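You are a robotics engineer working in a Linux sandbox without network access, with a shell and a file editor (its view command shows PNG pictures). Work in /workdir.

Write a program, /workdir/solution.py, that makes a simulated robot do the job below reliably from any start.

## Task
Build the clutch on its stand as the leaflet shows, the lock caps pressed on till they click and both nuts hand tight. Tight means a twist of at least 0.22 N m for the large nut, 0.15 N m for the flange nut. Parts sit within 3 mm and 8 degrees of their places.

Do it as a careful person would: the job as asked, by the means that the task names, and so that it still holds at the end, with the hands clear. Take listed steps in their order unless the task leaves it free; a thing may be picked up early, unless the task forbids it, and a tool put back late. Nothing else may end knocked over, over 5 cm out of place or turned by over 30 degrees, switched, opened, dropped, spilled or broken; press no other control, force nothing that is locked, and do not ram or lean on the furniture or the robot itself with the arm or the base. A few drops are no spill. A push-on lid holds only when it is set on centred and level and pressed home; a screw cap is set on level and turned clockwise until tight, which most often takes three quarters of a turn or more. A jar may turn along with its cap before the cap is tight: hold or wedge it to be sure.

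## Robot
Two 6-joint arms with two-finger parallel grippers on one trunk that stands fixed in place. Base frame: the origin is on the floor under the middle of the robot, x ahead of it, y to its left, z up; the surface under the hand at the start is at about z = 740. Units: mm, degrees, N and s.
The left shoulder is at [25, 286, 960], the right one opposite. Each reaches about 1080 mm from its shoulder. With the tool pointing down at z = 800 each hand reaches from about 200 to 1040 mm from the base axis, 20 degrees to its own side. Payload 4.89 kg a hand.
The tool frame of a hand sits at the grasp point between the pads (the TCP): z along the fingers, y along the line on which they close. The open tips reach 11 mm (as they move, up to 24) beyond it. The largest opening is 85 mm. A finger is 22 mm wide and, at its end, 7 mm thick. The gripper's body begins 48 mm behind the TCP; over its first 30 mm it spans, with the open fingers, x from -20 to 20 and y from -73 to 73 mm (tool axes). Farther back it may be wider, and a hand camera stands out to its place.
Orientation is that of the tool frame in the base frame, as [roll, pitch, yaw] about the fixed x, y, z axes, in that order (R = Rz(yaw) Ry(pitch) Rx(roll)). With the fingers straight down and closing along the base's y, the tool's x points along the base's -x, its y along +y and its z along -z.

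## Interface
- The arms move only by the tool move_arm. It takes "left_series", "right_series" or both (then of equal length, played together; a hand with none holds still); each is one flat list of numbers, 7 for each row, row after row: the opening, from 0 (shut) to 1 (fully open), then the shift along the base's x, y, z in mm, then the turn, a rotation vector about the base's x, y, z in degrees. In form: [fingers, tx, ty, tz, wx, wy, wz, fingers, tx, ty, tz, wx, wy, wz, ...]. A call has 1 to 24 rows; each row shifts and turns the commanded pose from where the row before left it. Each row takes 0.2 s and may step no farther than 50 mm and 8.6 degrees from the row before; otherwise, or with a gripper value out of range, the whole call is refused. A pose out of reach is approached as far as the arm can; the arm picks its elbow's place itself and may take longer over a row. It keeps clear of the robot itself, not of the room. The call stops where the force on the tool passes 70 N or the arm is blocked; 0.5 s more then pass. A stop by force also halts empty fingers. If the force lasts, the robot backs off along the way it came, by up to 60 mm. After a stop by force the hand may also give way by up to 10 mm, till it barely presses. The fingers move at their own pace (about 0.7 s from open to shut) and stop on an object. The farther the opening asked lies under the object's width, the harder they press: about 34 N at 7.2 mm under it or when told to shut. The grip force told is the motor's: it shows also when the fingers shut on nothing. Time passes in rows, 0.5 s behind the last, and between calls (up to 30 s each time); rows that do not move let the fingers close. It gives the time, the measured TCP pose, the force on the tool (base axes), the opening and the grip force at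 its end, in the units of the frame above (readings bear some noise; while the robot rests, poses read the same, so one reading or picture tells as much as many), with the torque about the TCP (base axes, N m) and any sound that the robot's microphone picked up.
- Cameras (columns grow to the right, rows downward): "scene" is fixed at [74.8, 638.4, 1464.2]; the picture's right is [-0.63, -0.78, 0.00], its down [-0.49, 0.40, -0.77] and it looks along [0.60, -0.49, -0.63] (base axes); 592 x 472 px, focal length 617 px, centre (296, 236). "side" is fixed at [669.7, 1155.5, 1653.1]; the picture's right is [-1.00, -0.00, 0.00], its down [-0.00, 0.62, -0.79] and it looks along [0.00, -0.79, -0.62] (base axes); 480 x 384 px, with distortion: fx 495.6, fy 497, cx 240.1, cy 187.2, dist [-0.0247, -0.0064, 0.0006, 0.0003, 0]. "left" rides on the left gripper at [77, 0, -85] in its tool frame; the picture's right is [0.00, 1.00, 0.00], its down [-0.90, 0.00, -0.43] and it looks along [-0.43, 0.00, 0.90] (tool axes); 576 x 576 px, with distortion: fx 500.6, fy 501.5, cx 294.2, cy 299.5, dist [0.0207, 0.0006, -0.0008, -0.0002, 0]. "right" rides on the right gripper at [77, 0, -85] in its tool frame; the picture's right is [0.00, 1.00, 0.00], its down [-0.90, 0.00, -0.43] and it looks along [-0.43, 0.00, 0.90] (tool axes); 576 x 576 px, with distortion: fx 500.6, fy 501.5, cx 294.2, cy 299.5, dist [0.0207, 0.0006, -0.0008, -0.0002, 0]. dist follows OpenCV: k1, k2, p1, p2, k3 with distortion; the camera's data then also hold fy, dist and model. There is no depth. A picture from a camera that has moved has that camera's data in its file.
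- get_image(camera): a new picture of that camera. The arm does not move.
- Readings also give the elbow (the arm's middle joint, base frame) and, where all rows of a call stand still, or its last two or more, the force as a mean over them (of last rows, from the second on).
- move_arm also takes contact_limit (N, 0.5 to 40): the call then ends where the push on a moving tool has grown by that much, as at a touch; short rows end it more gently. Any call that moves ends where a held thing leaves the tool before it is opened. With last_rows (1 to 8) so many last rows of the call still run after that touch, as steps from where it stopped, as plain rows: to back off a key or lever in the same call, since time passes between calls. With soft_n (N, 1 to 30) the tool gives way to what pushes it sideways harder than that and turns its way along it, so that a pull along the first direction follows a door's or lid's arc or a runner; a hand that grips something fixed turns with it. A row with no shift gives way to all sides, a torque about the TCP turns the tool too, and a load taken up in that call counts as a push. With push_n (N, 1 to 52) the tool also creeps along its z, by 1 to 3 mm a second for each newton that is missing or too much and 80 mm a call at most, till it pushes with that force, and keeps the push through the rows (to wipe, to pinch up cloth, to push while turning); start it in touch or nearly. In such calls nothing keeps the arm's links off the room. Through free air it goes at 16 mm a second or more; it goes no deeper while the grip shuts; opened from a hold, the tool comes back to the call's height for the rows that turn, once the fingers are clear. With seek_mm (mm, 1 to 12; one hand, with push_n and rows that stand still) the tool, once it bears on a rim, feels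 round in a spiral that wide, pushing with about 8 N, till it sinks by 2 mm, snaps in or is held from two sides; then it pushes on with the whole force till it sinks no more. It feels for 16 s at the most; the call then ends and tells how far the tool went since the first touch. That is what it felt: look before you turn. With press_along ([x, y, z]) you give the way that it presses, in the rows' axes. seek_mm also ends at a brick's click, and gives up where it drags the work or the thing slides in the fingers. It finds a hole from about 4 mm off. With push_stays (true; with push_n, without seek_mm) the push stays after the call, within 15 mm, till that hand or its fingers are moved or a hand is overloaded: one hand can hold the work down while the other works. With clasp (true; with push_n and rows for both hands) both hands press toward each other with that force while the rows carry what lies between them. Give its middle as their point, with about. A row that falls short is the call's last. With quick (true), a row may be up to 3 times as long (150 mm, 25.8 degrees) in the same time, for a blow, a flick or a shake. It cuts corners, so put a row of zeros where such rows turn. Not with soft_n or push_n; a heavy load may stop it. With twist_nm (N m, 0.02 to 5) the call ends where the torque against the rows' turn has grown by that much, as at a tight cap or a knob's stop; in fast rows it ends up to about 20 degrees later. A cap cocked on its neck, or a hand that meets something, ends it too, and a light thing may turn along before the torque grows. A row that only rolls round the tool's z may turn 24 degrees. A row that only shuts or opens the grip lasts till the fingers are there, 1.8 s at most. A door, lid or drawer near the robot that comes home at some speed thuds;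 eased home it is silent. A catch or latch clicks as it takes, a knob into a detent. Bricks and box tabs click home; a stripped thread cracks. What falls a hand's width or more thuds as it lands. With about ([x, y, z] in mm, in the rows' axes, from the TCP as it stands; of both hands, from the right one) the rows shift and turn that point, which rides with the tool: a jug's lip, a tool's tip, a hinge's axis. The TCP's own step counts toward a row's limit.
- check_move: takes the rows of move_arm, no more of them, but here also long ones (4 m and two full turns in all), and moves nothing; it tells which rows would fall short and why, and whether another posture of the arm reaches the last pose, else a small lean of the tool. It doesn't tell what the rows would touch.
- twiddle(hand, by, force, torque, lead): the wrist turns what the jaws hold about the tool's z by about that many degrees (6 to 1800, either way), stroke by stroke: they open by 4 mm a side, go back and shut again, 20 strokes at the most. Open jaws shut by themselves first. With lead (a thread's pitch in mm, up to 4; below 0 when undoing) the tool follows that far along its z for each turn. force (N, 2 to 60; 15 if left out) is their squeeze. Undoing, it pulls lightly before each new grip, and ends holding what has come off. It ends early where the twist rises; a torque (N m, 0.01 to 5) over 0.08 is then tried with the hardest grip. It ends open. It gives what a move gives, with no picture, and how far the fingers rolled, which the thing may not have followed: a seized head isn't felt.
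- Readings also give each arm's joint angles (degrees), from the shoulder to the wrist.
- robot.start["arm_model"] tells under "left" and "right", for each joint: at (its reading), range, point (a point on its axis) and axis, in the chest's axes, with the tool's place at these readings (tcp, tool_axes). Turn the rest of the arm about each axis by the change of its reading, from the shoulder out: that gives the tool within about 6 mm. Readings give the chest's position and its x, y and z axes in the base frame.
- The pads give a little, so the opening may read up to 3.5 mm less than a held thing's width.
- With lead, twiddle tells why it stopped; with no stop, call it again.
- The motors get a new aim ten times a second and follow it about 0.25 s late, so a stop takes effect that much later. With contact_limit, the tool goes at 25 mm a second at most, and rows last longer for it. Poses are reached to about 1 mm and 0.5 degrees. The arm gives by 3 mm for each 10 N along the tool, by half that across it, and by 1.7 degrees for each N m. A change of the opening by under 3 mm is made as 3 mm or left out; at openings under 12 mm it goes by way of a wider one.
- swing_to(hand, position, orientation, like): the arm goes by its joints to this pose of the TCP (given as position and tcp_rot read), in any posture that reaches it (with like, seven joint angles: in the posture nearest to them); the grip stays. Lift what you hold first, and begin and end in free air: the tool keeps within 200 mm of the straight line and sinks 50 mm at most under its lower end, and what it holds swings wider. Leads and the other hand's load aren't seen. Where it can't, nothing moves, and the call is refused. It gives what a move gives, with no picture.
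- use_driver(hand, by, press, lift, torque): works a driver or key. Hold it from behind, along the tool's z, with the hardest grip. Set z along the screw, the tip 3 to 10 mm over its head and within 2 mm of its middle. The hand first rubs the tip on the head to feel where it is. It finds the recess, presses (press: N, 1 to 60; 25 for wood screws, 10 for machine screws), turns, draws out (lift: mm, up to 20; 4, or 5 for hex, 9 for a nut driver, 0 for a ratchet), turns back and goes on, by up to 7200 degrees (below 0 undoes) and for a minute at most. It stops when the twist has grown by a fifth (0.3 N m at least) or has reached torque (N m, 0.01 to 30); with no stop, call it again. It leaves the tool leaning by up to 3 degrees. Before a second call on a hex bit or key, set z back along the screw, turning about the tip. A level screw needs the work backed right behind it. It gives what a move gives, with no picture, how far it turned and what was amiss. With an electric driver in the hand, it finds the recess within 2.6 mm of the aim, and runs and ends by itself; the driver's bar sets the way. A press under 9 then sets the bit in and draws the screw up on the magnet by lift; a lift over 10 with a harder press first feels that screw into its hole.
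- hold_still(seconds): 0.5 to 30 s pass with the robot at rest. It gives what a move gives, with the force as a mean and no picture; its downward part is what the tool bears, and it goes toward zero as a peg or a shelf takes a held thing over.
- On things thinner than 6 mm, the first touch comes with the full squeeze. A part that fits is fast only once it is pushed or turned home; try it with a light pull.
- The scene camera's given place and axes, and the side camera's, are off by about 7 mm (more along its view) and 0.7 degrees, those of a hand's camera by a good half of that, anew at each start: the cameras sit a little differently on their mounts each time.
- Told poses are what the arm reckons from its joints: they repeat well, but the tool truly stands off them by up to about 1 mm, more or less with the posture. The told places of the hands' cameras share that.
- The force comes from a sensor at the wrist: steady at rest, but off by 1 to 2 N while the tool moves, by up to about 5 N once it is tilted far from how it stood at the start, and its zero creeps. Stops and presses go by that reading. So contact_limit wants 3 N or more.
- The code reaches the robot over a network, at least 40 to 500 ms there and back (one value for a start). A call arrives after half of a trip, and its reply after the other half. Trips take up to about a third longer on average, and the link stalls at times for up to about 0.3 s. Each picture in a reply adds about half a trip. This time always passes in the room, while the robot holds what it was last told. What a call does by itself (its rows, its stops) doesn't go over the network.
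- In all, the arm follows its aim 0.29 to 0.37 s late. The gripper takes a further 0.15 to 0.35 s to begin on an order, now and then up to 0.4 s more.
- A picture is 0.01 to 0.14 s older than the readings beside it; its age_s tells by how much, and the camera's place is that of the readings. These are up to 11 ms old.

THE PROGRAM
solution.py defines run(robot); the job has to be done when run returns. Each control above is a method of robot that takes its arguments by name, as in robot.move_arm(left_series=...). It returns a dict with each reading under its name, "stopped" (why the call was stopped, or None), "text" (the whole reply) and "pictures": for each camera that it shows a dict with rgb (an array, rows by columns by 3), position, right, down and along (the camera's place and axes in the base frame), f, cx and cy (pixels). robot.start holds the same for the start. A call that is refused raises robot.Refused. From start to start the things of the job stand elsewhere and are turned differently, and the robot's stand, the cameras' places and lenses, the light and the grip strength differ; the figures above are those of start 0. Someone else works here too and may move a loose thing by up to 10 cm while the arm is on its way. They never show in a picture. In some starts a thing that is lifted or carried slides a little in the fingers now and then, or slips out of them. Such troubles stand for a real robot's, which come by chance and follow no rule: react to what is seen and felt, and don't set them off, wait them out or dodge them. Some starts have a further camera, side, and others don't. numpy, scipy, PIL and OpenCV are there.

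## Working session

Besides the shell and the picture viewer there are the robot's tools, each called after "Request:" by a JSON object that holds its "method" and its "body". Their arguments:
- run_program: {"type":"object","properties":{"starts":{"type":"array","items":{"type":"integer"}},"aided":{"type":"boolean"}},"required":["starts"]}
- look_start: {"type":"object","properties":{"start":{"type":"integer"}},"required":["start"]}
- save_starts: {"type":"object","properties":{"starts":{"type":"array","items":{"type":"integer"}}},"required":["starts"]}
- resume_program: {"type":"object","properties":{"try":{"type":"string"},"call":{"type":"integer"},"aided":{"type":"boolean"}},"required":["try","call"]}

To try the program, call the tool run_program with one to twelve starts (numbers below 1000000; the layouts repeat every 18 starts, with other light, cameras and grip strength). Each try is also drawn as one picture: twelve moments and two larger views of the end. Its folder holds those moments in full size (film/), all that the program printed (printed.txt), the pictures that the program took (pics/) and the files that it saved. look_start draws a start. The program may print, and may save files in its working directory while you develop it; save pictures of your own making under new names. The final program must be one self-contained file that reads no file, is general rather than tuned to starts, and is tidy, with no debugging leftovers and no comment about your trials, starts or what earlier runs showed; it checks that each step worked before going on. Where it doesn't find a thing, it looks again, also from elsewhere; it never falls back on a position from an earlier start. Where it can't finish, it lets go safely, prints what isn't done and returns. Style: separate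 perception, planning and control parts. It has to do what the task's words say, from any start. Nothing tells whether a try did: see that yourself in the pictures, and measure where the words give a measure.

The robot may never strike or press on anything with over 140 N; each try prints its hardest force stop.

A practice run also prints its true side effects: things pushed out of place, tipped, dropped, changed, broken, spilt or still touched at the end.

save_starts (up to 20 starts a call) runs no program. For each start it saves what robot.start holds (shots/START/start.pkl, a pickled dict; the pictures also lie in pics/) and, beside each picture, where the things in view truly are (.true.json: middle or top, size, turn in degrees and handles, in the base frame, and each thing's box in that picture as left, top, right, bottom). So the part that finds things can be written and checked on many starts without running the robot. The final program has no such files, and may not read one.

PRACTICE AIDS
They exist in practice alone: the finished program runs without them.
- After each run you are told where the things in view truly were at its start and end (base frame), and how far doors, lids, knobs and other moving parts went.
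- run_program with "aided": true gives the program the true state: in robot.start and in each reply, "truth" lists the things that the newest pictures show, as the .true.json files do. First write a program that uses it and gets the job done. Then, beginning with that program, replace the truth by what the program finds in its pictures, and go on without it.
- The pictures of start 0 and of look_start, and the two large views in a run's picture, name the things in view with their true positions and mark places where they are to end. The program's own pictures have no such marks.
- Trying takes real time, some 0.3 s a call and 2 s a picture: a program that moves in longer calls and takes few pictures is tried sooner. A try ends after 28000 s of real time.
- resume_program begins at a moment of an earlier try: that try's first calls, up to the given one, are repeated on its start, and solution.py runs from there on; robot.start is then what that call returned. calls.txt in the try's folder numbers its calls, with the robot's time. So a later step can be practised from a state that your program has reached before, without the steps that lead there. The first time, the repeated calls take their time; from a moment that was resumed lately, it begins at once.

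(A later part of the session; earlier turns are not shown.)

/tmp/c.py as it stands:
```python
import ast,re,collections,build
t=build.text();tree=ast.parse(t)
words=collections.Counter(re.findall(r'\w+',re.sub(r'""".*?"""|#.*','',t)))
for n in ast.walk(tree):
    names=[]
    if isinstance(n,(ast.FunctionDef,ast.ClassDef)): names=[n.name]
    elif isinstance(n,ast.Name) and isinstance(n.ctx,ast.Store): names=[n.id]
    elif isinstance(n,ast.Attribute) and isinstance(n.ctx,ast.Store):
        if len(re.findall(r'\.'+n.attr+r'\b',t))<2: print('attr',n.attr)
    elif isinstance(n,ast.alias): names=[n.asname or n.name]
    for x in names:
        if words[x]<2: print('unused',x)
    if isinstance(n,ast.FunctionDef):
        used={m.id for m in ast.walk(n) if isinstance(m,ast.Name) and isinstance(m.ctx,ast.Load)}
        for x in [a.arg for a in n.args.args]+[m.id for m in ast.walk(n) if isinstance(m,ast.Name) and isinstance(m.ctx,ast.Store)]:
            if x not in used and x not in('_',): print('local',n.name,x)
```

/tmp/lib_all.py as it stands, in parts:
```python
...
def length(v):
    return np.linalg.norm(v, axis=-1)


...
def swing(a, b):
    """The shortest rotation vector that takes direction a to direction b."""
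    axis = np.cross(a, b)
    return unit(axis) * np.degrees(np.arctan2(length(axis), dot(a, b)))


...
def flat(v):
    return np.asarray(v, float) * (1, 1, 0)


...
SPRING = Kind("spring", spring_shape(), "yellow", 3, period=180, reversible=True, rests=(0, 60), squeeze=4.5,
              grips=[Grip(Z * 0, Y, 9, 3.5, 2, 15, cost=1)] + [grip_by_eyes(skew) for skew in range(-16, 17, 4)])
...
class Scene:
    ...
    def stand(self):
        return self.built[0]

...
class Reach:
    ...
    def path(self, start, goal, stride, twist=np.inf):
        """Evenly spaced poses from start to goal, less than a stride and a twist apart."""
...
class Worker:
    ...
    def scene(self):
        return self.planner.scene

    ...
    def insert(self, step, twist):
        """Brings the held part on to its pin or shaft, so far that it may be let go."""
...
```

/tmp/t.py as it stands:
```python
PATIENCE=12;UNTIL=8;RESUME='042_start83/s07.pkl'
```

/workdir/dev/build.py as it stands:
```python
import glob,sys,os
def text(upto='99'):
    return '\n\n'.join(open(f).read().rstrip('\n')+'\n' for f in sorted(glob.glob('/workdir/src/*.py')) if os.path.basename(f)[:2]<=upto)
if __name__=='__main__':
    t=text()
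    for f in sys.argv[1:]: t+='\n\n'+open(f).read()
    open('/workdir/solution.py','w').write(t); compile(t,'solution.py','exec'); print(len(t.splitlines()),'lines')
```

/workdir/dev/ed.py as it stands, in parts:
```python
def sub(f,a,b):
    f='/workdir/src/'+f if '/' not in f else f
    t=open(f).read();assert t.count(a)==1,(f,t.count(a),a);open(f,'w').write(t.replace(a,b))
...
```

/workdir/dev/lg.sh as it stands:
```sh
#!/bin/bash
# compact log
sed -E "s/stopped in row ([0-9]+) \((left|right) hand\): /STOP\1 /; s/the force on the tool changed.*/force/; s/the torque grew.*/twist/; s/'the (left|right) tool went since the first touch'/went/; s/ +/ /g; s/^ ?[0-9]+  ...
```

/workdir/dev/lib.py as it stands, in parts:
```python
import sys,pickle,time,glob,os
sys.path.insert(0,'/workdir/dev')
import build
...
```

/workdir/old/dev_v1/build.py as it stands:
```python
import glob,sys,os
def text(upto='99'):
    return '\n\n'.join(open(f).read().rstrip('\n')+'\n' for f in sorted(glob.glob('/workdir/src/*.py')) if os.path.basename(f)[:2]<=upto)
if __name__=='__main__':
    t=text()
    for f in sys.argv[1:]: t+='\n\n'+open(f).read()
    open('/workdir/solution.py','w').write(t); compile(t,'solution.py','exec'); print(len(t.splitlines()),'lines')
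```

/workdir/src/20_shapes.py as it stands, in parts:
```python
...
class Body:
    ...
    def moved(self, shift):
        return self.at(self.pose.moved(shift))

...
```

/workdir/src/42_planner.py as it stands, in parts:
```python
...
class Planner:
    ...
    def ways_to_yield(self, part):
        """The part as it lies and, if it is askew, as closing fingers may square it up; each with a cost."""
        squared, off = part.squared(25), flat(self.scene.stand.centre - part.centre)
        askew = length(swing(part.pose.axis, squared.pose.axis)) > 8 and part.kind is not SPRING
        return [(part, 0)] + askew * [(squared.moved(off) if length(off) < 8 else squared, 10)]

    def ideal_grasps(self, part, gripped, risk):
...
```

```bash
cd /workdir; cat > /tmp/e.py <<'E'
import sys; sys.path.insert(0,'/workdir/dev')
from ed import *
sub('42_planner','''        squared, off = part.squared(25), flat(self.scene.stand.centre - part.centre)
        askew = length(swing(part.pose.axis, squared.pose.axis)) > 8 and part.kind is not SPRING
        return [(part, 0)] + askew * [(squared.moved(off) if length(off) < 8 else squared, 10)]
''','''        yield part, 0
        squared, off = part.squared(25), flat(self.scene.stand.centre - part.centre)
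        if part.kind is not SPRING and length(swing(part.pose.axis, squared.pose.axis)) > 8:
            yield squared.moved(off) if length(off) < 8 else squared, 10
''')
E
cat dev/ed.py; python3 /tmp/e.py; grep -n -A8 'def ways_to_yield' src/42_planner.py; W=200 dev/lg.sh 043_start83
```

```text
def sub(f,a,b):
    f='/workdir/src/'+f if '/' not in f else f
    t=open(f).read();assert t.count(a)==1,(f,t.count(a),a);open(f,'w').write(t.replace(a,b))
def cut(f,a,b,new):
    f='/workdir/src/'+f if '/' not in f else f
    t=open(f).read();i=t.index(a);j=t.index(b,i) if b else len(t);open(f,'w').write(t[:i]+new+t[j:])
160:    def ways_to_yield(self, part):
161-        """The part as it lies and, if it is askew, as closing fingers may square it up; each with a cost."""
162-        squared, off = part.squared(25), flat(self.scene.stand.centre - part.centre)
163-        askew = length(swing(part.pose.axis, squared.pose.axis)) > 8 and part.kind is not SPRING
164-        return [(part, 0)] + askew * [(squared.moved(off) if length(off) < 8 else squared, 10)]
165-
166-    def ideal_grasps(self, part, gripped, risk):
167-        """Grasps within reach, without regard to other things; each with its play and the part's own obstacles."""
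168-        frame = gripped.pose
0 c330 STEP 7 shoe
812 c334 rec [332, 334] shoe c(803.7 -17.7 755.72) yaw -2.0 tilt 139.1 s 0.74 d [-0.18 -0.04 0.61] gap 0.7
812 c334 >> laying the shoe down anew
812 c334 take shoe w 33 gap 10 cost 19.7 spare 1.7 lean 34 yaw 84 held [3.55 -3.19 28.98]
829 c339 grip 22.6 -> 32.0 [806.96 -29.19 785.02] [-1.5 0.3 4. ]
829 c340 hold 340 s 0.74 moved [0. 0. 0.] [0. 0. -0.] w 32.0
861 c351 rec [349, 351] shoe c(644.0 -69.2 751.41) yaw 28.2 tilt 0.0 s 0.03 d [-0.08 -0.75 -1.49] gap -1.7
876 c355 rec [353, 355] shoe c(628.9 -29.3 758.77) yaw 70.7 tilt 90.0 s 0.75 d [0.08 -0.1 0.63] gap -0.8
876 c355 >> cannot go on: TypeError("can't multiply sequence by non-int of type 'numpy.bool'")
887 c357 >> not done: shoe, spring, spring, spring, retaining ring, lock cap, lock cap, lock cap, spacer, drum, washer, flange nut
887 c357 END 19:03:02Traceback (most recent call last):
  File "/tmp/e.py", line 3, in <module>
    sub('42_planner','''        squared, off = part.squared(25), flat(self.scene.stand.centre - part.centre)
    ~~~^^^^^^^^^^^^^^^^^^^^^^^^^^^^^^^^^^^^^^^^^^^^^^^^^^^^^^^^^^^^^^^^^^^^^^^^^^^^^^^^^^^^^^^^^^^^^^^^^^^^^
            askew = length(swing(part.pose.axis, squared.pose.axis)) > 8 and part.kind is not SPRING
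            ^^^^^^^^^^^^^^^^^^^^^^^^^^^^^^^^^^^^^^^^^^^^^^^^^^^^^^^^^^^^^^^^^^^^^^^^^^^^^^^^^^^^^^^^
    ...<4 lines>...
                yield squared.moved(off) if length(off) < 8 else squared, 10
                ^^^^^^^^^^^^^^^^^^^^^^^^^^^^^^^^^^^^^^^^^^^^^^^^^^^^^^^^^^^^
    ''')
    ^^^^
  File "/workdir/dev/ed.py", line 3, in sub
    t=open(f).read();assert t.count(a)==1,(f,t.count(a),a);open(f,'w').write(t.replace(a,b))
      ~~~~^^^
FileNotFoundError: [Errno 2] No such file or directory: '/workdir/src/42_planner'
```

```bash
cd /workdir; sed -i "s/'42_planner'/'42_planner.py'/" /tmp/e.py; python3 /tmp/e.py; grep -n -A7 'def ways_to_yield' src/42_planner.py; cd dev; python3 build.py hook.py /tmp/t.py
```

```text
160:    def ways_to_yield(self, part):
161-        """The part as it lies and, if it is askew, as closing fingers may square it up; each with a cost."""
162-        yield part, 0
163-        squared, off = part.squared(25), flat(self.scene.stand.centre - part.centre)
164-        if part.kind is not SPRING and length(swing(part.pose.axis, squared.pose.axis)) > 8:
165-            yield squared.moved(off) if length(off) < 8 else squared, 10
166-
167-    def ideal_grasps(self, part, gripped, risk):
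2426 lines
```

Request:
{"method": "resume_program", "body": {"try": "042_start83", "call": 330}}

```text
start 83: the program ran to its end; ended at 910 s after 41 calls; force stops 0; side effects: none; picture: runs/044_start83/film.png
truly, at the start (base frame, mm): clutch stand middle [707.0, 64.0, 787.0], turned -154.0 degrees; drive plate middle [682.0, 248.0, 777.0], turned -90.0 degrees; clutch drum middle [760.0, 431.0, 768.0], turned 96.0 degrees; retaining ring middle [480.0, 432.0, 754.0], turned -20.0 degrees; brass spacer middle [552.0, 135.0, 747.0], turned 142.0 degrees; thick washer middle [500.0, 280.0, 761.0], turned -90.0 degrees; clutch shoe middle [611.0, -134.0, 761.0], turned 26.0 degrees; clutch spring middle [454.0, -164.0, 753.0], turned -75.0 degrees; clutch shoe middle [467.0, -284.0, 762.0], turned 4.0 degrees; rubber damper middle [679.0, -233.0, 755.0], turned -73.0 degrees; clutch spring middle [537.0, -311.0, 756.0], turned 78.0 degrees; clutch shoe middle [666.0, -385.0, 762.0], turned 104.0 degrees; rubber damper middle [595.0, -360.0, 755.0], turned -90.0 degrees; clutch spring middle [767.0, -365.0, 744.0], turned -92.0 degrees; large nut middle [575.0, 280.0, 754.0], turned -90.0 degrees; flange nut middle [478.0, 212.0, 755.0], turned 56.0 degrees
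truly, at the end (base frame, mm): clutch stand middle [707.0, 64.0, 787.0], turned -154.0 degrees; drive plate middle [707.0, 64.0, 788.0], turned -109.0 degrees; clutch drum middle [760.0, 431.0, 768.0], turned 96.0 degrees; retaining ring middle [480.0, 432.0, 754.0], turned -20.0 degrees; brass spacer middle [552.0, 135.0, 747.0], turned 142.0 degrees; thick washer middle [500.0, 280.0, 761.0], turned -90.0 degrees; clutch shoe middle [723.0, 97.0, 790.0], turned 64.0 degrees; clutch spring middle [454.0, -164.0, 753.0], turned -75.0 degrees; clutch shoe middle [728.0, 35.0, 790.0], turned -57.0 degrees; clutch spring middle [537.0, -311.0, 756.0], turned 78.0 degrees; clutch shoe middle [672.0, 61.0, 790.0], turned -175.0 degrees; clutch spring middle [767.0, -365.0, 744.0], turned -92.0 degrees; large nut middle [707.0, 64.0, 782.0], turned 17.0 degrees; flange nut middle [478.0, 212.0, 755.0], turned 56.0 degrees; lock cap middle [762.0, -334.0, 745.0], turned -139.0 degrees; lock cap middle [563.0, -407.0, 754.0], turned 1.0 degrees
  laying the shoe down anew
cannot go on: Unfinished('enough')
not done: spring, spring, spring, retaining ring, lock cap, lock cap, lock cap, spacer, drum, washer, flange nut
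```

```bash
cd /workdir; W=170 dev/lg.sh 044_start83; cd dev; python3 build.py; cd ..; awk 'length>120' src/*.py; dev/py /tmp/c.py; grep -n -E 'pickle|open\(|RESUME|UNTIL|PATIENCE|log\(' solution.py; tail -4 solution.py
```

```text
0 c330 STEP 7 shoe
812 c334 rec [332, 334] shoe c(803.6 -17.7 755.37) yaw -1.9 tilt 139.2 s 0.74 d [-0.22 -0.04 0.26] gap 0.4
812 c334 >> laying the shoe down anew
812 c334 take shoe w 33 gap 10 cost 19.6 spare 1.7 lean 34 yaw 84 held [3.55 -3.2 28.97]
830 c339 grip 22.6 -> 31.2 [807.96 -28.39 785.62] [-1.2 0.2 5.8]
830 c340 hold 340 s 0.63 moved [1.12 0.27 -0.89] [-8.57 -1.19 8.75] w 31.2
847 c344 send {cl: 5} p [633.86 -51.09 786.42] roll -46.4 F [2.3 1.5 1.8] T [-0.21 0.13 0.42] w 30.4 STOP10 force
864 c351 rec [349, 351] shoe c(636.1 -57.3 753.70) yaw 34.3 tilt 0.0 s 0.83 d [11.13 7.64 -0.5 ] gap 0.6
864 c351 take shoe w 31 gap 10 cost 0.5 spare 1.5 lean 0 yaw -56 held [0.57 -3.79 21.02]
875 c356 grip 21.4 -> 31.6 [639.56 -55.89 775.02] [0.3 -0.2 0.2]
875 c357 hold 357 s 0.79 moved [-0.16 0.1 -0.08] [-0.2 -0.25 0.24] w 31.6
883 c361 hold 361 s 0.82 moved [0.27 0.03 -0.28] [0.23 0.11 -0.07] w 31.6
883 c361 track [-0.15 -0.3 ] -0.11
888 c363 inserted [-0.29 0.01 5.47] F [0. 0.5 -2.3]
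900 c369 track [0.07 0.41] 0.06
900 c369 rec [367, 369] shoe c(723.0 97.4 791.47) yaw 63.4 tilt 0.0 s 0.83 d [0.11 0.18 0.97] gap 1.2
900 c369 STEP 8 spring
900 c369 >> cannot go on: Unfinished('enough')
910 c371 >> not done: spring, spring, spring, retaining ring, lock cap, lock cap, lock cap, spacer, drum, washer, flange nut
910 c371 END 19:23:12
2329 lines
unused __matmul__
751:        logs = np.log(cv2.GaussianBlur(self.rgb.astype(np.float32), (0, 0), 0.8) + 2)


def run(robot):
    Job(robot).run()
```

Request:
{"method": "run_program", "body": {"starts": [99,100,101,102,103,104,105,106,107,108,109,110]}}

```text
start 99: the program ran to its end; ended at 1580 s after 708 calls; force stops 0; side effects: none; picture: runs/045_start99/film.png
truly, at the start (base frame, mm): clutch stand middle [669.0, 12.0, 787.0], turned 168.0 degrees; drive plate middle [714.0, 226.0, 777.0], turned -98.0 degrees; clutch drum middle [768.0, 361.0, 771.0], turned -101.0 degrees; retaining ring middle [625.0, 384.0, 754.0], turned 98.0 degrees; brass spacer middle [617.0, 185.0, 756.0], turned -57.0 degrees; thick washer middle [538.0, 281.0, 761.0], turned -98.0 degrees; clutch shoe middle [748.0, -155.0, 762.0], turned 66.0 degrees; rubber damper middle [541.0, -172.0, 755.0], turned 86.0 degrees; clutch spring middle [640.0, -131.0, 749.0], turned 121.0 degrees; clutch shoe middle [733.0, -315.0, 762.0], turned -44.0 degrees; rubber damper middle [731.0, -212.0, 755.0], turned -52.0 degrees; clutch spring middle [594.0, -250.0, 753.0], turned 79.0 degrees; clutch shoe middle [747.0, -395.0, 762.0], turned -95.0 degrees; rubber damper middle [661.0, -392.0, 755.0], turned -1.0 degrees; clutch spring middle [536.0, -405.0, 753.0], turned -131.0 degrees; large nut middle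 [612.0, 272.0, 754.0], turned -98.0 degrees
truly, at the end (base frame, mm): clutch stand middle [669.0, 12.0, 787.0], turned 168.0 degrees; drive plate middle [669.0, 12.0, 788.0], turned -130.0 degrees; clutch drum middle [669.0, 12.0, 798.0], turned -129.0 degrees; retaining ring middle [669.0, 12.0, 799.0], turned 110.0 degrees; brass spacer middle [669.0, 11.0, 795.0], turned -49.0 degrees; thick washer middle [669.0, 12.0, 822.0], turned -134.0 degrees; clutch shoe middle [635.0, 21.0, 790.0], turned 163.0 degrees; clutch spring middle [651.0, -6.0, 799.0], turned 131.0 degrees; clutch shoe middle [678.0, -23.0, 790.0], turned -78.0 degrees; clutch spring middle [664.0, 36.0, 799.0], turned -168.0 degrees; clutch shoe middle [695.0, 37.0, 790.0], turned 43.0 degrees; clutch spring middle [693.0, 4.0, 799.0], turned -108.0 degrees; large nut middle [669.0, 12.0, 782.0], turned 31.0 degrees; flange nut middle [669.0, 12.0, 830.0], turned -136.0 degrees; lock cap middle [713.0, 14.0, 801.0], turned 75.0 degrees; drum parts board middle [642.0, 308.0, 754.0], turned -98.0 degrees
done: drive plate
  tight at 0.43 N m
done: large nut
  the damper has slipped from the fingers
done: damper
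done: damper
done: damper
  the shoe has slipped from the fingers
done: shoe
done: shoe
done: shoe
done: spring
done: spring
done: spring
done: retaining ring
done: lock cap
done: lock cap
  laying the lock cap down anew
  laying the lock cap down anew
done: lock cap
done: spacer
done: drum
done: washer
  tight at 0.27 N m
done: flange nut
the clutch is built

start 100: the program ran to its end; ended at 1617 s after 707 calls; force stops 0; side effects: none; picture: runs/045_start100/film.png
truly, at the start (base frame, mm): clutch stand middle [486.0, 21.0, 787.0], turned -4.0 degrees; drive plate middle [577.0, 249.0, 777.0], turned -90.0 degrees; clutch drum middle [678.0, 381.0, 769.0], turned -180.0 degrees; retaining ring middle [401.0, 428.0, 754.0], turned -62.0 degrees; brass spacer middle [557.0, 134.0, 747.0], turned -65.0 degrees; thick washer middle [395.0, 281.0, 761.0], turned -90.0 degrees; clutch shoe middle [586.0, -188.0, 762.0], turned -90.0 degrees; rubber damper middle [498.0, -148.0, 755.0], turned -172.0 degrees; clutch spring middle [361.0, -365.0, 753.0], turned 165.0 degrees; clutch shoe middle [625.0, -304.0, 762.0], turned 100.0 degrees; rubber damper middle [466.0, -209.0, 755.0], turned 120.0 degrees; clutch spring middle [389.0, -231.0, 753.0], turned -90.0 degrees; clutch shoe middle [612.0, -460.0, 758.0], turned 177.0 degrees; rubber damper middle [491.0, -417.0, 755.0], turned -124.0 degrees; clutch spring middle [406.0, -440.0, 744.0], turned 34.0 degrees; large nut middle [409.0, 238.0, 754.0], turned 38.0 degrees
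truly, at the end (base frame, mm): clutch stand middle [486.0, 21.0, 787.0], turned -5.0 degrees; drive plate middle [486.0, 21.0, 788.0], turned -122.0 degrees; clutch drum middle [487.0, 21.0, 798.0], turned 117.0 degrees; retaining ring middle [486.0, 22.0, 799.0], turned -122.0 degrees; brass spacer middle [487.0, 21.0, 795.0], turned -94.0 degrees; thick washer middle [486.0, 21.0, 822.0], turned -169.0 degrees; clutch shoe middle [451.0, 26.0, 790.0], turned 170.0 degrees; clutch spring middle [510.0, 17.0, 799.0], turned 81.0 degrees; clutch shoe middle [500.0, -12.0, 790.0], turned -70.0 degrees; clutch spring middle [469.0, 2.0, 799.0], turned -40.0 degrees; clutch shoe middle [508.0, 49.0, 790.0], turned 51.0 degrees; clutch spring middle [477.0, 45.0, 799.0], turned 20.0 degrees; large nut middle [486.0, 21.0, 782.0], turned 92.0 degrees; flange nut middle [486.0, 21.0, 830.0], turned -144.0 degrees; lock cap middle [472.0, -20.0, 801.0], turned 165.0 degrees; drum parts board middle [495.0, 321.0, 754.0], turned -90.0 degrees
done: drive plate
  tight at 0.35 N m
done: large nut
done: damper
done: damper
done: damper
done: shoe
done: shoe
done: shoe
  laying the spring down anew
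  the spring has slipped from the fingers
done: spring
done: spring
done: spring
done: retaining ring
  the lock cap has slipped from the fingers
done: lock cap
done: lock cap
  laying the lock cap down anew
done: lock cap
done: spacer
done: drum
  the washer does not sit right
done: washer
  tight at 0.31 N m
done: flange nut
the clutch is built

start 101: the program ran to its end; ended at 1724 s after 744 calls; force stops 0; side effects: none; picture: runs/045_start101/film.png
truly, at the start (base frame, mm): clutch stand middle [707.0, 64.0, 787.0], turned -154.0 degrees; drive plate middle [682.0, 248.0, 777.0], turned -90.0 degrees; clutch drum middle [760.0, 431.0, 768.0], turned 96.0 degrees; retaining ring middle [480.0, 432.0, 754.0], turned -20.0 degrees; brass spacer middle [552.0, 135.0, 747.0], turned 142.0 degrees; thick washer middle [500.0, 280.0, 761.0], turned -90.0 degrees; clutch shoe middle [611.0, -134.0, 761.0], turned 26.0 degrees; rubber damper middle [435.0, -226.0, 746.0], turned 115.0 degrees; clutch spring middle [454.0, -164.0, 753.0], turned -75.0 degrees; clutch shoe middle [467.0, -284.0, 762.0], turned 4.0 degrees; rubber damper middle [679.0, -233.0, 755.0], turned -73.0 degrees; clutch spring middle [537.0, -311.0, 756.0], turned 78.0 degrees; clutch shoe middle [666.0, -385.0, 762.0], turned 104.0 degrees; rubber damper middle [595.0, -360.0, 755.0], turned -90.0 degrees; clutch spring middle [767.0, -365.0, 744.0], turned -92.0 degrees; large nut middle [575.0, 280.0, 754.0], turned -90.0 degrees
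truly, at the end (base frame, mm): clutch stand middle [707.0, 64.0, 787.0], turned -154.0 degrees; drive plate middle [707.0, 64.0, 788.0], turned -108.0 degrees; clutch drum middle [707.0, 64.0, 798.0], turned 71.0 degrees; retaining ring middle [707.0, 64.0, 799.0], turned -109.0 degrees; brass spacer middle [707.0, 64.0, 795.0], turned 128.0 degrees; thick washer middle [707.0, 64.0, 822.0], turned -119.0 degrees; clutch shoe middle [728.0, 35.0, 790.0], turned -57.0 degrees; rubber damper middle [748.0, 50.0, 783.0], turned 141.0 degrees; clutch spring middle [732.0, 66.0, 799.0], turned -87.0 degrees; clutch shoe middle [672.0, 60.0, 790.0], turned -175.0 degrees; rubber damper middle [675.0, 35.0, 783.0], turned -46.0 degrees; clutch spring middle [693.0, 85.0, 799.0], turned 34.0 degrees; clutch shoe middle [722.0, 96.0, 790.0], turned 64.0 degrees; rubber damper middle [698.0, 106.0, 783.0], turned -25.0 degrees; clutch spring middle [696.0, 41.0, 799.0], turned -26.0 degrees; large nut middle [707.0, 64.0, 782.0], turned 16.0 degrees
done: drive plate
  tight at 0.48 N m
done: large nut
done: damper
done: damper
  laying the damper down anew
done: damper
done: shoe
  the shoe has slipped from the fingers
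  the shoe has slipped from the fingers
  the shoe has slipped from the fingers
done: shoe
  laying the shoe down anew
done: shoe
  laying the lock cap down anew
done: spring
done: spring
done: spring
done: retaining ring
done: lock cap
done: lock cap
done: lock cap
done: spacer
done: drum
done: washer
  tight at 0.27 N m
done: flange nut
the clutch is built

start 102: the program ran to its end; ended at 1443 s after 626 calls; force stops 0; side effects: none; picture: runs/045_start102/film.png
truly, at the start (base frame, mm): clutch stand middle [652.0, -61.0, 787.0], turned 60.0 degrees; drive plate middle [648.0, 150.0, 777.0], turned -89.0 degrees; clutch drum middle [695.0, 321.0, 770.0], turned 93.0 degrees; retaining ring middle [457.0, 350.0, 754.0], turned 71.0 degrees; brass spacer middle [567.0, 93.0, 756.0], turned -28.0 degrees; thick washer middle [466.0, 179.0, 761.0], turned -89.0 degrees; clutch shoe middle [677.0, -262.0, 762.0], turned -47.0 degrees; rubber damper middle [578.0, -242.0, 755.0], turned -124.0 degrees; clutch spring middle [528.0, -260.0, 753.0], turned -18.0 degrees; clutch shoe middle [444.0, -324.0, 762.0], turned -89.0 degrees; rubber damper middle [445.0, -430.0, 755.0], turned 120.0 degrees; clutch spring middle [720.0, -429.0, 744.0], turned -121.0 degrees; clutch shoe middle [617.0, -549.0, 758.0], turned 39.0 degrees; rubber damper middle [550.0, -512.0, 755.0], turned 55.0 degrees; clutch spring middle [476.0, -252.0, 753.0], turned 58.0 degrees; large nut middle [541.0, 180.0, 754.0], turned -89.0 degrees
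truly, at the end (base frame, mm): clutch stand middle [652.0, -61.0, 787.0], turned 60.0 degrees; drive plate middle [652.0, -61.0, 788.0], turned -128.0 degrees; clutch drum middle [652.0, -61.0, 798.0], turned 56.0 degrees; retaining ring middle [652.0, -61.0, 799.0], turned -8.0 degrees; brass spacer middle [652.0, -61.0, 795.0], turned -50.0 degrees; thick washer middle [652.0, -61.0, 822.0], turned -112.0 degrees; clutch shoe middle [618.0, -53.0, 790.0], turned 165.0 degrees; clutch spring middle [646.0, -35.0, 799.0], turned 15.0 degrees; clutch shoe middle [677.0, -35.0, 790.0], turned 45.0 degrees; clutch spring middle [634.0, -80.0, 799.0], turned -45.0 degrees; clutch shoe middle [662.0, -95.0, 790.0], turned -75.0 degrees; large nut middle [652.0, -61.0, 782.0], turned 31.0 degrees; flange nut middle [652.0, -61.0, 830.0], turned 151.0 degrees; lock cap middle [634.0, -100.0, 801.0], turned -132.0 degrees; lock cap middle [627.0, -25.0, 801.0], turned 107.0 degrees; shoe parts board middle [550.0, -380.0, 751.0], turned -90.0 degrees
done: drive plate
  tight at 0.44 N m
done: large nut
done: damper
done: damper
done: damper
done: shoe
done: shoe
done: shoe
done: spring
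done: spring
done: spring
done: retaining ring
done: lock cap
done: lock cap
done: lock cap
done: spacer
done: drum
done: washer
  tight at 0.26 N m
done: flange nut
the clutch is built

start 103: the program ran to its end; ended at 1662 s after 723 calls; force stops 0; side effects: none; picture: runs/045_start103/film.png
truly, at the start (base frame, mm): clutch stand middle [732.0, -18.0, 787.0], turned -168.0 degrees; drive plate middle [819.0, 252.0, 777.0], turned -89.0 degrees; clutch drum middle [817.0, 396.0, 771.0], turned -89.0 degrees; retaining ring middle [623.0, 404.0, 754.0], turned -18.0 degrees; brass spacer middle [702.0, 129.0, 747.0], turned -80.0 degrees; thick washer middle [637.0, 281.0, 761.0], turned -89.0 degrees; clutch shoe middle [752.0, -176.0, 762.0], turned -159.0 degrees; rubber damper middle [566.0, -172.0, 755.0], turned 49.0 degrees; clutch spring middle [641.0, -158.0, 753.0], turned 25.0 degrees; clutch shoe middle [861.0, -311.0, 762.0], turned -3.0 degrees; rubber damper middle [817.0, -249.0, 755.0], turned 169.0 degrees; clutch spring middle [609.0, -330.0, 753.0], turned 64.0 degrees; clutch shoe middle [827.0, -469.0, 753.0], turned 156.0 degrees; rubber damper middle [810.0, -356.0, 755.0], turned 25.0 degrees; clutch spring middle [529.0, -320.0, 744.0], turned 70.0 degrees; large nut middle [712.0, 282.0, 754.0], turned -89.0 degrees
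truly, at the end (base frame, mm): clutch stand middle [732.0, -18.0, 787.0], turned -168.0 degrees; drive plate middle [732.0, -18.0, 788.0], turned -127.0 degrees; clutch drum middle [732.0, -18.0, 798.0], turned -127.0 degrees; retaining ring middle [732.0, -18.0, 799.0], turned -127.0 degrees; brass spacer middle [732.0, -18.0, 795.0], turned -104.0 degrees; thick washer middle [732.0, -18.0, 822.0], turned -116.0 degrees; clutch shoe middle [742.0, -52.0, 790.0], turned -74.0 degrees; clutch spring middle [756.0, -24.0, 799.0], turned 74.0 degrees; clutch shoe middle [697.0, -10.0, 790.0], turned 164.0 degrees; clutch shoe middle [756.0, 8.0, 790.0], turned 45.0 degrees; clutch spring middle [714.0, -36.0, 799.0], turned 134.0 degrees; large nut middle [732.0, -18.0, 782.0], turned 31.0 degrees; flange nut middle [732.0, -18.0, 830.0], turned -133.0 degrees; lock cap middle [775.0, -14.0, 801.0], turned 66.0 degrees; shoe parts board middle [708.0, -283.0, 751.0], turned -89.0 degrees
done: drive plate
  tight at 0.42 N m
done: large nut
done: damper
done: damper
  the damper is not where it was
done: damper
done: shoe
done: shoe
done: shoe
done: spring
done: spring
done: spring
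done: retaining ring
done: lock cap
done: lock cap
  laying the lock cap down anew
  laying the lock cap down anew
done: lock cap
done: spacer
  the drum has slipped from the fingers
done: drum
done: washer
  tight at 0.29 N m
done: flange nut
the clutch is built

start 104: the program ran to its end; ended at 1262 s after 621 calls; force stops 0; side effects: none; picture: runs/045_start104/film.png
truly, at the start (base frame, mm): clutch stand middle [808.0, -6.0, 787.0], turned -175.0 degrees; drive plate middle [780.0, 218.0, 777.0], turned -92.0 degrees; clutch drum middle [838.0, 375.0, 771.0], turned 145.0 degrees; retaining ring middle [637.0, 430.0, 754.0], turned -69.0 degrees; brass spacer middle [732.0, 107.0, 747.0], turned -64.0 degrees; thick washer middle [599.0, 256.0, 761.0], turned -92.0 degrees; clutch shoe middle [789.0, -148.0, 762.0], turned 55.0 degrees; rubber damper middle [597.0, -174.0, 755.0], turned -59.0 degrees; clutch spring middle [661.0, -390.0, 753.0], turned 94.0 degrees; clutch shoe middle [818.0, -230.0, 762.0], turned 100.0 degrees; rubber damper middle [779.0, -284.0, 755.0], turned 135.0 degrees; clutch spring middle [663.0, -303.0, 753.0], turned 132.0 degrees; clutch shoe middle [770.0, -351.0, 762.0], turned 118.0 degrees; rubber damper middle [791.0, -430.0, 746.0], turned -22.0 degrees; clutch spring middle [562.0, -418.0, 753.0], turned -19.0 degrees; large nut middle [634.0, 276.0, 754.0], turned -4.0 degrees
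truly, at the end (base frame, mm): clutch stand middle [809.0, -6.0, 787.0], turned -175.0 degrees; drive plate middle [808.0, -5.0, 788.0], turned -88.0 degrees; clutch drum middle [808.0, -6.0, 798.0], turned 91.0 degrees; retaining ring middle [809.0, -5.0, 799.0], turned -88.0 degrees; brass spacer middle [809.0, -5.0, 795.0], turned -53.0 degrees; thick washer middle [809.0, -6.0, 822.0], turned -133.0 degrees; clutch shoe middle [838.0, -25.0, 790.0], turned -35.0 degrees; clutch spring middle [831.0, 6.0, 799.0], turned 114.0 degrees; clutch shoe middle [776.0, -21.0, 790.0], turned -155.0 degrees; clutch spring middle [806.0, -31.0, 799.0], turned 175.0 degrees; clutch shoe middle [811.0, 31.0, 790.0], turned 85.0 degrees; clutch spring middle [787.0, 10.0, 799.0], turned 56.0 degrees; large nut middle [809.0, -6.0, 782.0], turned 77.0 degrees; flange nut middle [809.0, -6.0, 830.0], turned -35.0 degrees; lock cap middle [766.0, 6.0, 801.0], turned 8.0 degrees; lock cap middle [820.0, -47.0, 801.0], turned -9.0 degrees
done: drive plate
  tight at 0.36 N m
done: large nut
done: damper
done: damper
done: damper
done: shoe
done: shoe
done: shoe
done: spring
done: spring
done: spring
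done: retaining ring
done: lock cap
done: lock cap
done: lock cap
done: spacer
done: drum
done: washer
  tight at 0.26 N m
done: flange nut
the clutch is built

start 105: the program ran to its end; ended at 1544 s after 661 calls; force stops 0; side effects: none; picture: runs/045_start105/film.png
truly, at the start (base frame, mm): clutch stand middle [580.0, 8.0, 787.0], turned -21.0 degrees; drive plate middle [711.0, 198.0, 777.0], turned -88.0 degrees; clutch drum middle [705.0, 342.0, 771.0], turned -88.0 degrees; retaining ring middle [576.0, 403.0, 754.0], turned 1.0 degrees; brass spacer middle [620.0, 138.0, 756.0], turned 58.0 degrees; thick washer middle [528.0, 223.0, 761.0], turned -88.0 degrees; clutch shoe middle [668.0, -194.0, 762.0], turned -7.0 degrees; rubber damper middle [501.0, -387.0, 755.0], turned -103.0 degrees; clutch spring middle [570.0, -196.0, 753.0], turned 139.0 degrees; clutch shoe middle [569.0, -330.0, 762.0], turned 22.0 degrees; rubber damper middle [709.0, -267.0, 755.0], turned 50.0 degrees; clutch spring middle [769.0, -287.0, 747.0], turned 169.0 degrees; clutch shoe middle [727.0, -404.0, 762.0], turned -136.0 degrees; rubber damper middle [603.0, -441.0, 755.0], turned 129.0 degrees; clutch spring middle [436.0, -371.0, 744.0], turned 106.0 degrees; large nut middle [587.0, 257.0, 754.0], turned 18.0 degrees
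truly, at the end (base frame, mm): clutch stand middle [580.0, 8.0, 787.0], turned -21.0 degrees; drive plate middle [580.0, 9.0, 788.0], turned -125.0 degrees; clutch drum middle [581.0, 8.0, 798.0], turned -123.0 degrees; retaining ring middle [580.0, 9.0, 799.0], turned -125.0 degrees; brass spacer middle [580.0, 8.0, 795.0], turned 39.0 degrees; thick washer middle [581.0, 9.0, 822.0], turned -106.0 degrees; clutch shoe middle [546.0, 15.0, 790.0], turned 168.0 degrees; rubber damper middle [584.0, 51.0, 783.0], turned -34.0 degrees; clutch spring middle [574.0, 33.0, 799.0], turned -161.0 degrees; clutch shoe middle [592.0, -25.0, 790.0], turned -73.0 degrees; rubber damper middle [615.0, -16.0, 783.0], turned 58.0 degrees; clutch spring middle [563.0, -10.0, 799.0], turned -42.0 degrees; clutch shoe middle [604.0, 36.0, 790.0], turned 47.0 degrees; rubber damper middle [541.0, -9.0, 783.0], turned 173.0 degrees; clutch spring middle [605.0, 4.0, 799.0], turned -102.0 degrees; large nut middle [580.0, 8.0, 782.0], turned 92.0 degrees
done: drive plate
  the large nut is not where it was
  tight at 0.42 N m
done: large nut
done: damper
done: damper
done: damper
done: shoe
done: shoe
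done: shoe
done: spring
  laying the spring down anew
done: spring
done: spring
done: retaining ring
done: lock cap
done: lock cap
done: lock cap
done: spacer
done: drum
done: washer
  tight at 0.26 N m
done: flange nut
the clutch is built

start 106: the program ran to its end; ended at 1577 s after 681 calls; force stops 0; side effects: none; picture: runs/045_start106/film.png
truly, at the start (base frame, mm): clutch stand middle [477.0, -26.0, 787.0], turned 17.0 degrees; drive plate middle [595.0, 254.0, 777.0], turned -97.0 degrees; clutch drum middle [641.0, 402.0, 771.0], turned -162.0 degrees; retaining ring middle [439.0, 448.0, 754.0], turned -84.0 degrees; brass spacer middle [552.0, 105.0, 747.0], turned 7.0 degrees; thick washer middle [418.0, 307.0, 761.0], turned -97.0 degrees; clutch shoe middle [531.0, -181.0, 762.0], turned -108.0 degrees; rubber damper middle [354.0, -133.0, 746.0], turned -116.0 degrees; clutch spring middle [626.0, -153.0, 753.0], turned -128.0 degrees; clutch shoe middle [352.0, -232.0, 762.0], turned 143.0 degrees; rubber damper middle [661.0, -278.0, 746.0], turned -144.0 degrees; clutch spring middle [588.0, -307.0, 753.0], turned 174.0 degrees; clutch shoe middle [587.0, -389.0, 762.0], turned -157.0 degrees; rubber damper middle [522.0, -410.0, 755.0], turned -115.0 degrees; clutch spring middle [362.0, -364.0, 753.0], turned 115.0 degrees; large nut middle [455.0, 342.0, 754.0], turned 49.0 degrees
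truly, at the end (base frame, mm): clutch stand middle [477.0, -26.0, 787.0], turned 17.0 degrees; drive plate middle [477.0, -26.0, 788.0], turned -120.0 degrees; clutch drum middle [477.0, -26.0, 798.0], turned 121.0 degrees; retaining ring middle [477.0, -26.0, 799.0], turned 120.0 degrees; brass spacer middle [477.0, -26.0, 795.0], turned 0.0 degrees; thick washer middle [477.0, -26.0, 822.0], turned -145.0 degrees; clutch shoe middle [497.0, 3.0, 790.0], turned 53.0 degrees; clutch spring middle [501.0, -29.0, 799.0], turned -97.0 degrees; clutch shoe middle [442.0, -23.0, 790.0], turned 173.0 degrees; clutch spring middle [467.0, -3.0, 799.0], turned -156.0 degrees; clutch shoe middle [491.0, -58.0, 790.0], turned -67.0 degrees; clutch spring middle [462.0, -47.0, 799.0], turned 142.0 degrees; large nut middle [477.0, -26.0, 782.0], turned 152.0 degrees; flange nut middle [477.0, -26.0, 830.0], turned -156.0 degrees; lock cap middle [519.0, -16.0, 801.0], turned -74.0 degrees; drum parts board middle [522.0, 335.0, 754.0], turned -97.0 degrees
done: drive plate
  tight at 0.36 N m
done: large nut
done: damper
done: damper
done: damper
done: shoe
done: shoe
done: shoe
done: spring
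done: spring
done: spring
  the arm did not get where it was sent
  the retaining ring does not sit right
  laying the retaining ring down anew
done: retaining ring
done: lock cap
done: lock cap
  laying the lock cap down anew
done: lock cap
done: spacer
done: drum
done: washer
  tight at 0.24 N m
done: flange nut
the clutch is built

start 107: the program ran to its end; ended at 2418 s after 1023 calls; force stops 0; side effects: none; picture: runs/045_start107/film.png
truly, at the start (base frame, mm): clutch stand middle [689.0, -13.0, 787.0], turned -5.0 degrees; drive plate middle [682.0, 248.0, 777.0], turned -90.0 degrees; clutch drum middle [691.0, 416.0, 771.0], turned -166.0 degrees; retaining ring middle [468.0, 405.0, 754.0], turned -24.0 degrees; brass spacer middle [575.0, 215.0, 756.0], turned -90.0 degrees; thick washer middle [500.0, 280.0, 761.0], turned -90.0 degrees; clutch shoe middle [760.0, -191.0, 762.0], turned 92.0 degrees; rubber damper middle [686.0, -172.0, 755.0], turned -80.0 degrees; clutch spring middle [633.0, -171.0, 753.0], turned -11.0 degrees; clutch shoe middle [686.0, -273.0, 762.0], turned -90.0 degrees; rubber damper middle [768.0, -322.0, 746.0], turned -109.0 degrees; clutch spring middle [456.0, -326.0, 753.0], turned 57.0 degrees; clutch shoe middle [668.0, -430.0, 761.0], turned -150.0 degrees; rubber damper middle [590.0, -381.0, 755.0], turned -72.0 degrees; clutch spring middle [467.0, -434.0, 747.0], turned -127.0 degrees; large nut middle [575.0, 280.0, 754.0], turned -90.0 degrees
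truly, at the end (base frame, mm): clutch stand middle [689.0, -13.0, 787.0], turned -5.0 degrees; drive plate middle [689.0, -13.0, 788.0], turned -120.0 degrees; clutch drum middle [689.0, -13.0, 798.0], turned 116.0 degrees; retaining ring middle [689.0, -13.0, 799.0], turned -121.0 degrees; brass spacer middle [689.0, -13.0, 795.0], turned -121.0 degrees; thick washer middle [689.0, -13.0, 822.0], turned -143.0 degrees; clutch shoe middle [704.0, -45.0, 790.0], turned -67.0 degrees; clutch spring middle [714.0, -17.0, 799.0], turned -99.0 degrees; clutch shoe middle [654.0, -10.0, 790.0], turned 172.0 degrees; clutch shoe middle [710.0, 16.0, 790.0], turned 52.0 degrees; large nut middle [689.0, -13.0, 782.0], turned 32.0 degrees; flange nut middle [689.0, -13.0, 830.0], turned 31.0 degrees; drum parts board middle [600.0, 320.0, 754.0], turned -90.0 degrees; shoe parts board middle [600.0, -280.0, 751.0], turned -90.0 degrees; new pad pin middle [687.0, 558.0, 766.0], turned 35.0 degrees
done: drive plate
  tight at 0.35 N m
done: large nut
done: damper
done: damper
done: damper
done: shoe
done: shoe
  the shoe has slipped from the fingers
done: shoe
done: spring
done: spring
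done: spring
done: retaining ring
done: lock cap
  the lock cap has slipped from the fingers
  the lock cap has slipped from the fingers
  laying the lock cap down anew
  laying the lock cap down anew
  laying the lock cap down anew
done: lock cap
  laying the lock cap down anew
done: lock cap
done: spacer
done: drum
done: washer
  tight at 0.28 N m
done: flange nut
  off its seat again: spring
cannot go on: Unfinished('no spring is to be seen')
not done: spring

start 108: the program ran to its end; ended at 1892 s after 881 calls; force stops 0; side effects: none; picture: runs/045_start108/film.png
truly, at the start (base frame, mm): clutch stand middle [687.0, -1.0, 787.0], turned -152.0 degrees; drive plate middle [782.0, 248.0, 777.0], turned -90.0 degrees; clutch drum middle [807.0, 406.0, 771.0], turned -166.0 degrees; retaining ring middle [641.0, 469.0, 753.0], turned 105.0 degrees; brass spacer middle [653.0, 130.0, 747.0], turned 169.0 degrees; thick washer middle [600.0, 280.0, 761.0], turned -90.0 degrees; clutch shoe middle [865.0, -162.0, 760.0], turned 56.0 degrees; rubber damper middle [581.0, -130.0, 746.0], turned 93.0 degrees; clutch spring middle [580.0, -351.0, 753.0], turned 173.0 degrees; clutch shoe middle [610.0, -263.0, 762.0], turned -126.0 degrees; rubber damper middle [717.0, -233.0, 755.0], turned -18.0 degrees; clutch spring middle [869.0, -277.0, 747.0], turned 29.0 degrees; clutch shoe middle [801.0, -409.0, 762.0], turned 53.0 degrees; rubber damper middle [711.0, -435.0, 746.0], turned 107.0 degrees; clutch spring middle [655.0, -131.0, 744.0], turned -164.0 degrees; large nut middle [686.0, 354.0, 754.0], turned -57.0 degrees
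truly, at the end (base frame, mm): clutch stand middle [687.0, -1.0, 787.0], turned -152.0 degrees; drive plate middle [687.0, -1.0, 788.0], turned -121.0 degrees; clutch drum middle [688.0, -2.0, 798.0], turned 120.0 degrees; retaining ring middle [687.0, -2.0, 799.0], turned -1.0 degrees; brass spacer middle [687.0, -1.0, 795.0], turned 133.0 degrees; thick washer middle [688.0, -2.0, 822.0], turned -129.0 degrees; clutch shoe middle [708.0, 27.0, 790.0], turned 52.0 degrees; clutch shoe middle [702.0, -34.0, 790.0], turned -69.0 degrees; clutch spring middle [713.0, -5.0, 799.0], turned -98.0 degrees; clutch shoe middle [651.0, 3.0, 790.0], turned 171.0 degrees; clutch spring middle [671.0, -21.0, 799.0], turned 141.0 degrees; large nut middle [687.0, -1.0, 782.0], turned 31.0 degrees; flange nut middle [687.0, -1.0, 830.0], turned -81.0 degrees; drum parts board middle [700.0, 320.0, 754.0], turned -90.0 degrees; shoe parts board middle [700.0, -280.0, 751.0], turned -90.0 degrees
done: drive plate
  tight at 0.43 N m
done: large nut
done: damper
done: damper
done: damper
done: shoe
done: shoe
done: shoe
  laying the spring down anew
done: spring
done: spring
done: spring
done: retaining ring
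  the lock cap has slipped from the fingers
done: lock cap
done: lock cap
  laying the lock cap down anew
done: lock cap
done: spacer
done: drum
done: washer
  tight at 0.26 N m
done: flange nut
  off its seat again: spring
cannot go on: Unfinished('no spring is to be seen')
not done: spring

start 109: the program ran to its end; ended at 1909 s after 835 calls; force stops 0; side effects: none; picture: runs/045_start109/film.png
truly, at the start (base frame, mm): clutch stand middle [578.0, -24.0, 787.0], turned -17.0 degrees; drive plate middle [629.0, 244.0, 777.0], turned -91.0 degrees; clutch drum middle [714.0, 390.0, 770.0], turned -173.0 degrees; retaining ring middle [417.0, 456.0, 752.0], turned 40.0 degrees; brass spacer middle [576.0, 136.0, 747.0], turned 40.0 degrees; thick washer middle [448.0, 278.0, 761.0], turned -91.0 degrees; clutch shoe middle [636.0, -188.0, 762.0], turned -90.0 degrees; clutch spring middle [405.0, -429.0, 744.0], turned 10.0 degrees; clutch shoe middle [606.0, -271.0, 762.0], turned -166.0 degrees; rubber damper middle [498.0, -329.0, 755.0], turned -172.0 degrees; clutch spring middle [465.0, -253.0, 755.0], turned -4.0 degrees; clutch shoe middle [636.0, -358.0, 762.0], turned -90.0 degrees; rubber damper middle [608.0, -407.0, 755.0], turned 169.0 degrees; clutch spring middle [378.0, -289.0, 744.0], turned 71.0 degrees; large nut middle [555.0, 235.0, 754.0], turned 90.0 degrees; flange nut middle [469.0, 229.0, 755.0], turned 14.0 degrees
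truly, at the end (base frame, mm): clutch stand middle [578.0, -24.0, 787.0], turned -17.0 degrees; drive plate middle [578.0, -24.0, 788.0], turned -123.0 degrees; clutch drum middle [578.0, -24.0, 798.0], turned 115.0 degrees; retaining ring middle [578.0, -25.0, 799.0], turned -123.0 degrees; brass spacer middle [578.0, -24.0, 795.0], turned 17.0 degrees; thick washer middle [578.0, -25.0, 822.0], turned -133.0 degrees; clutch shoe middle [600.0, 4.0, 790.0], turned 50.0 degrees; clutch spring middle [603.0, -29.0, 799.0], turned 81.0 degrees; clutch shoe middle [591.0, -58.0, 790.0], turned -70.0 degrees; clutch spring middle [569.0, -1.0, 799.0], turned 20.0 degrees; clutch shoe middle [542.0, -19.0, 790.0], turned 169.0 degrees; clutch spring middle [561.0, -44.0, 799.0], turned 140.0 degrees; large nut middle [578.0, -24.0, 782.0], turned -147.0 degrees; flange nut middle [578.0, -24.0, 830.0], turned 152.0 degrees; drum parts board middle [548.0, 317.0, 754.0], turned -91.0 degrees; shoe parts board middle [550.0, -280.0, 751.0], turned -90.0 degrees
done: drive plate
  tight at 0.39 N m
done: large nut
done: damper
done: damper
done: damper
done: shoe
done: shoe
done: shoe
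done: spring
done: spring
done: spring
done: retaining ring
done: lock cap
done: lock cap
done: lock cap
done: spacer
done: drum
done: washer
  tight at 0.26 N m
done: flange nut
  off its seat again: spring
cannot go on: Unfinished('no spring is to be seen')
not done: spring

start 110: the program ran to its end; ended at 2034 s after 822 calls; force stops 0; side effects: none; picture: runs/045_start110/film.png
truly, at the start (base frame, mm): clutch stand middle [549.0, -54.0, 787.0], turned -73.0 degrees; drive plate middle [632.0, 198.0, 777.0], turned -90.0 degrees; clutch drum middle [662.0, 361.0, 771.0], turned -114.0 degrees; retaining ring middle [480.0, 377.0, 754.0], turned 57.0 degrees; brass spacer middle [619.0, 68.0, 747.0], turned 68.0 degrees; thick washer middle [450.0, 230.0, 761.0], turned -90.0 degrees; clutch shoe middle [636.0, -238.0, 762.0], turned -90.0 degrees; rubber damper middle [690.0, -181.0, 746.0], turned -67.0 degrees; clutch spring middle [494.0, -469.0, 753.0], turned 33.0 degrees; clutch shoe middle [670.0, -296.0, 762.0], turned 83.0 degrees; rubber damper middle [538.0, -269.0, 755.0], turned -124.0 degrees; clutch spring middle [572.0, -338.0, 753.0], turned -107.0 degrees; clutch shoe middle [625.0, -507.0, 753.0], turned -104.0 degrees; rubber damper middle [616.0, -428.0, 755.0], turned -25.0 degrees; clutch spring middle [421.0, -193.0, 753.0], turned -142.0 degrees; large nut middle [532.0, 193.0, 754.0], turned -35.0 degrees
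truly, at the end (base frame, mm): clutch stand middle [549.0, -54.0, 787.0], turned -73.0 degrees; clutch drum middle [549.0, -54.0, 798.0], turned 176.0 degrees; retaining ring middle [549.0, -54.0, 799.0], turned -2.0 degrees; brass spacer middle [549.0, -55.0, 795.0], turned 44.0 degrees; thick washer middle [549.0, -54.0, 822.0], turned -119.0 degrees; clutch shoe middle [514.0, -49.0, 790.0], turned 171.0 degrees; clutch spring middle [574.0, -57.0, 799.0], turned 79.0 degrees; clutch shoe middle [563.0, -87.0, 790.0], turned -69.0 degrees; clutch spring middle [540.0, -30.0, 799.0], turned 21.0 degrees; clutch spring middle [533.0, -74.0, 799.0], turned -38.0 degrees; large nut middle [549.0, -54.0, 782.0], turned 153.0 degrees; flange nut middle [549.0, -54.0, 830.0], turned -145.0 degrees; shoe parts board middle [550.0, -330.0, 751.0], turned -90.0 degrees; drum parts board middle [550.0, 270.0, 754.0], turned -90.0 degrees; new pad pin middle [637.0, 508.0, 766.0], turned 35.0 degrees; rusty pad pin middle [683.0, 654.0, 921.0], turned -105.0 degrees
done: drive plate
  tight at 0.37 N m
done: large nut
done: damper
done: damper
done: damper
done: shoe
done: shoe
done: shoe
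done: spring
done: spring
done: spring
done: retaining ring
done: lock cap
done: lock cap
done: lock cap
done: spacer
done: drum
done: washer
  tight at 0.25 N m
done: flange nut
  off its seat again: spring
cannot go on: Unfinished('no spring is to be seen')
not done: spring
```

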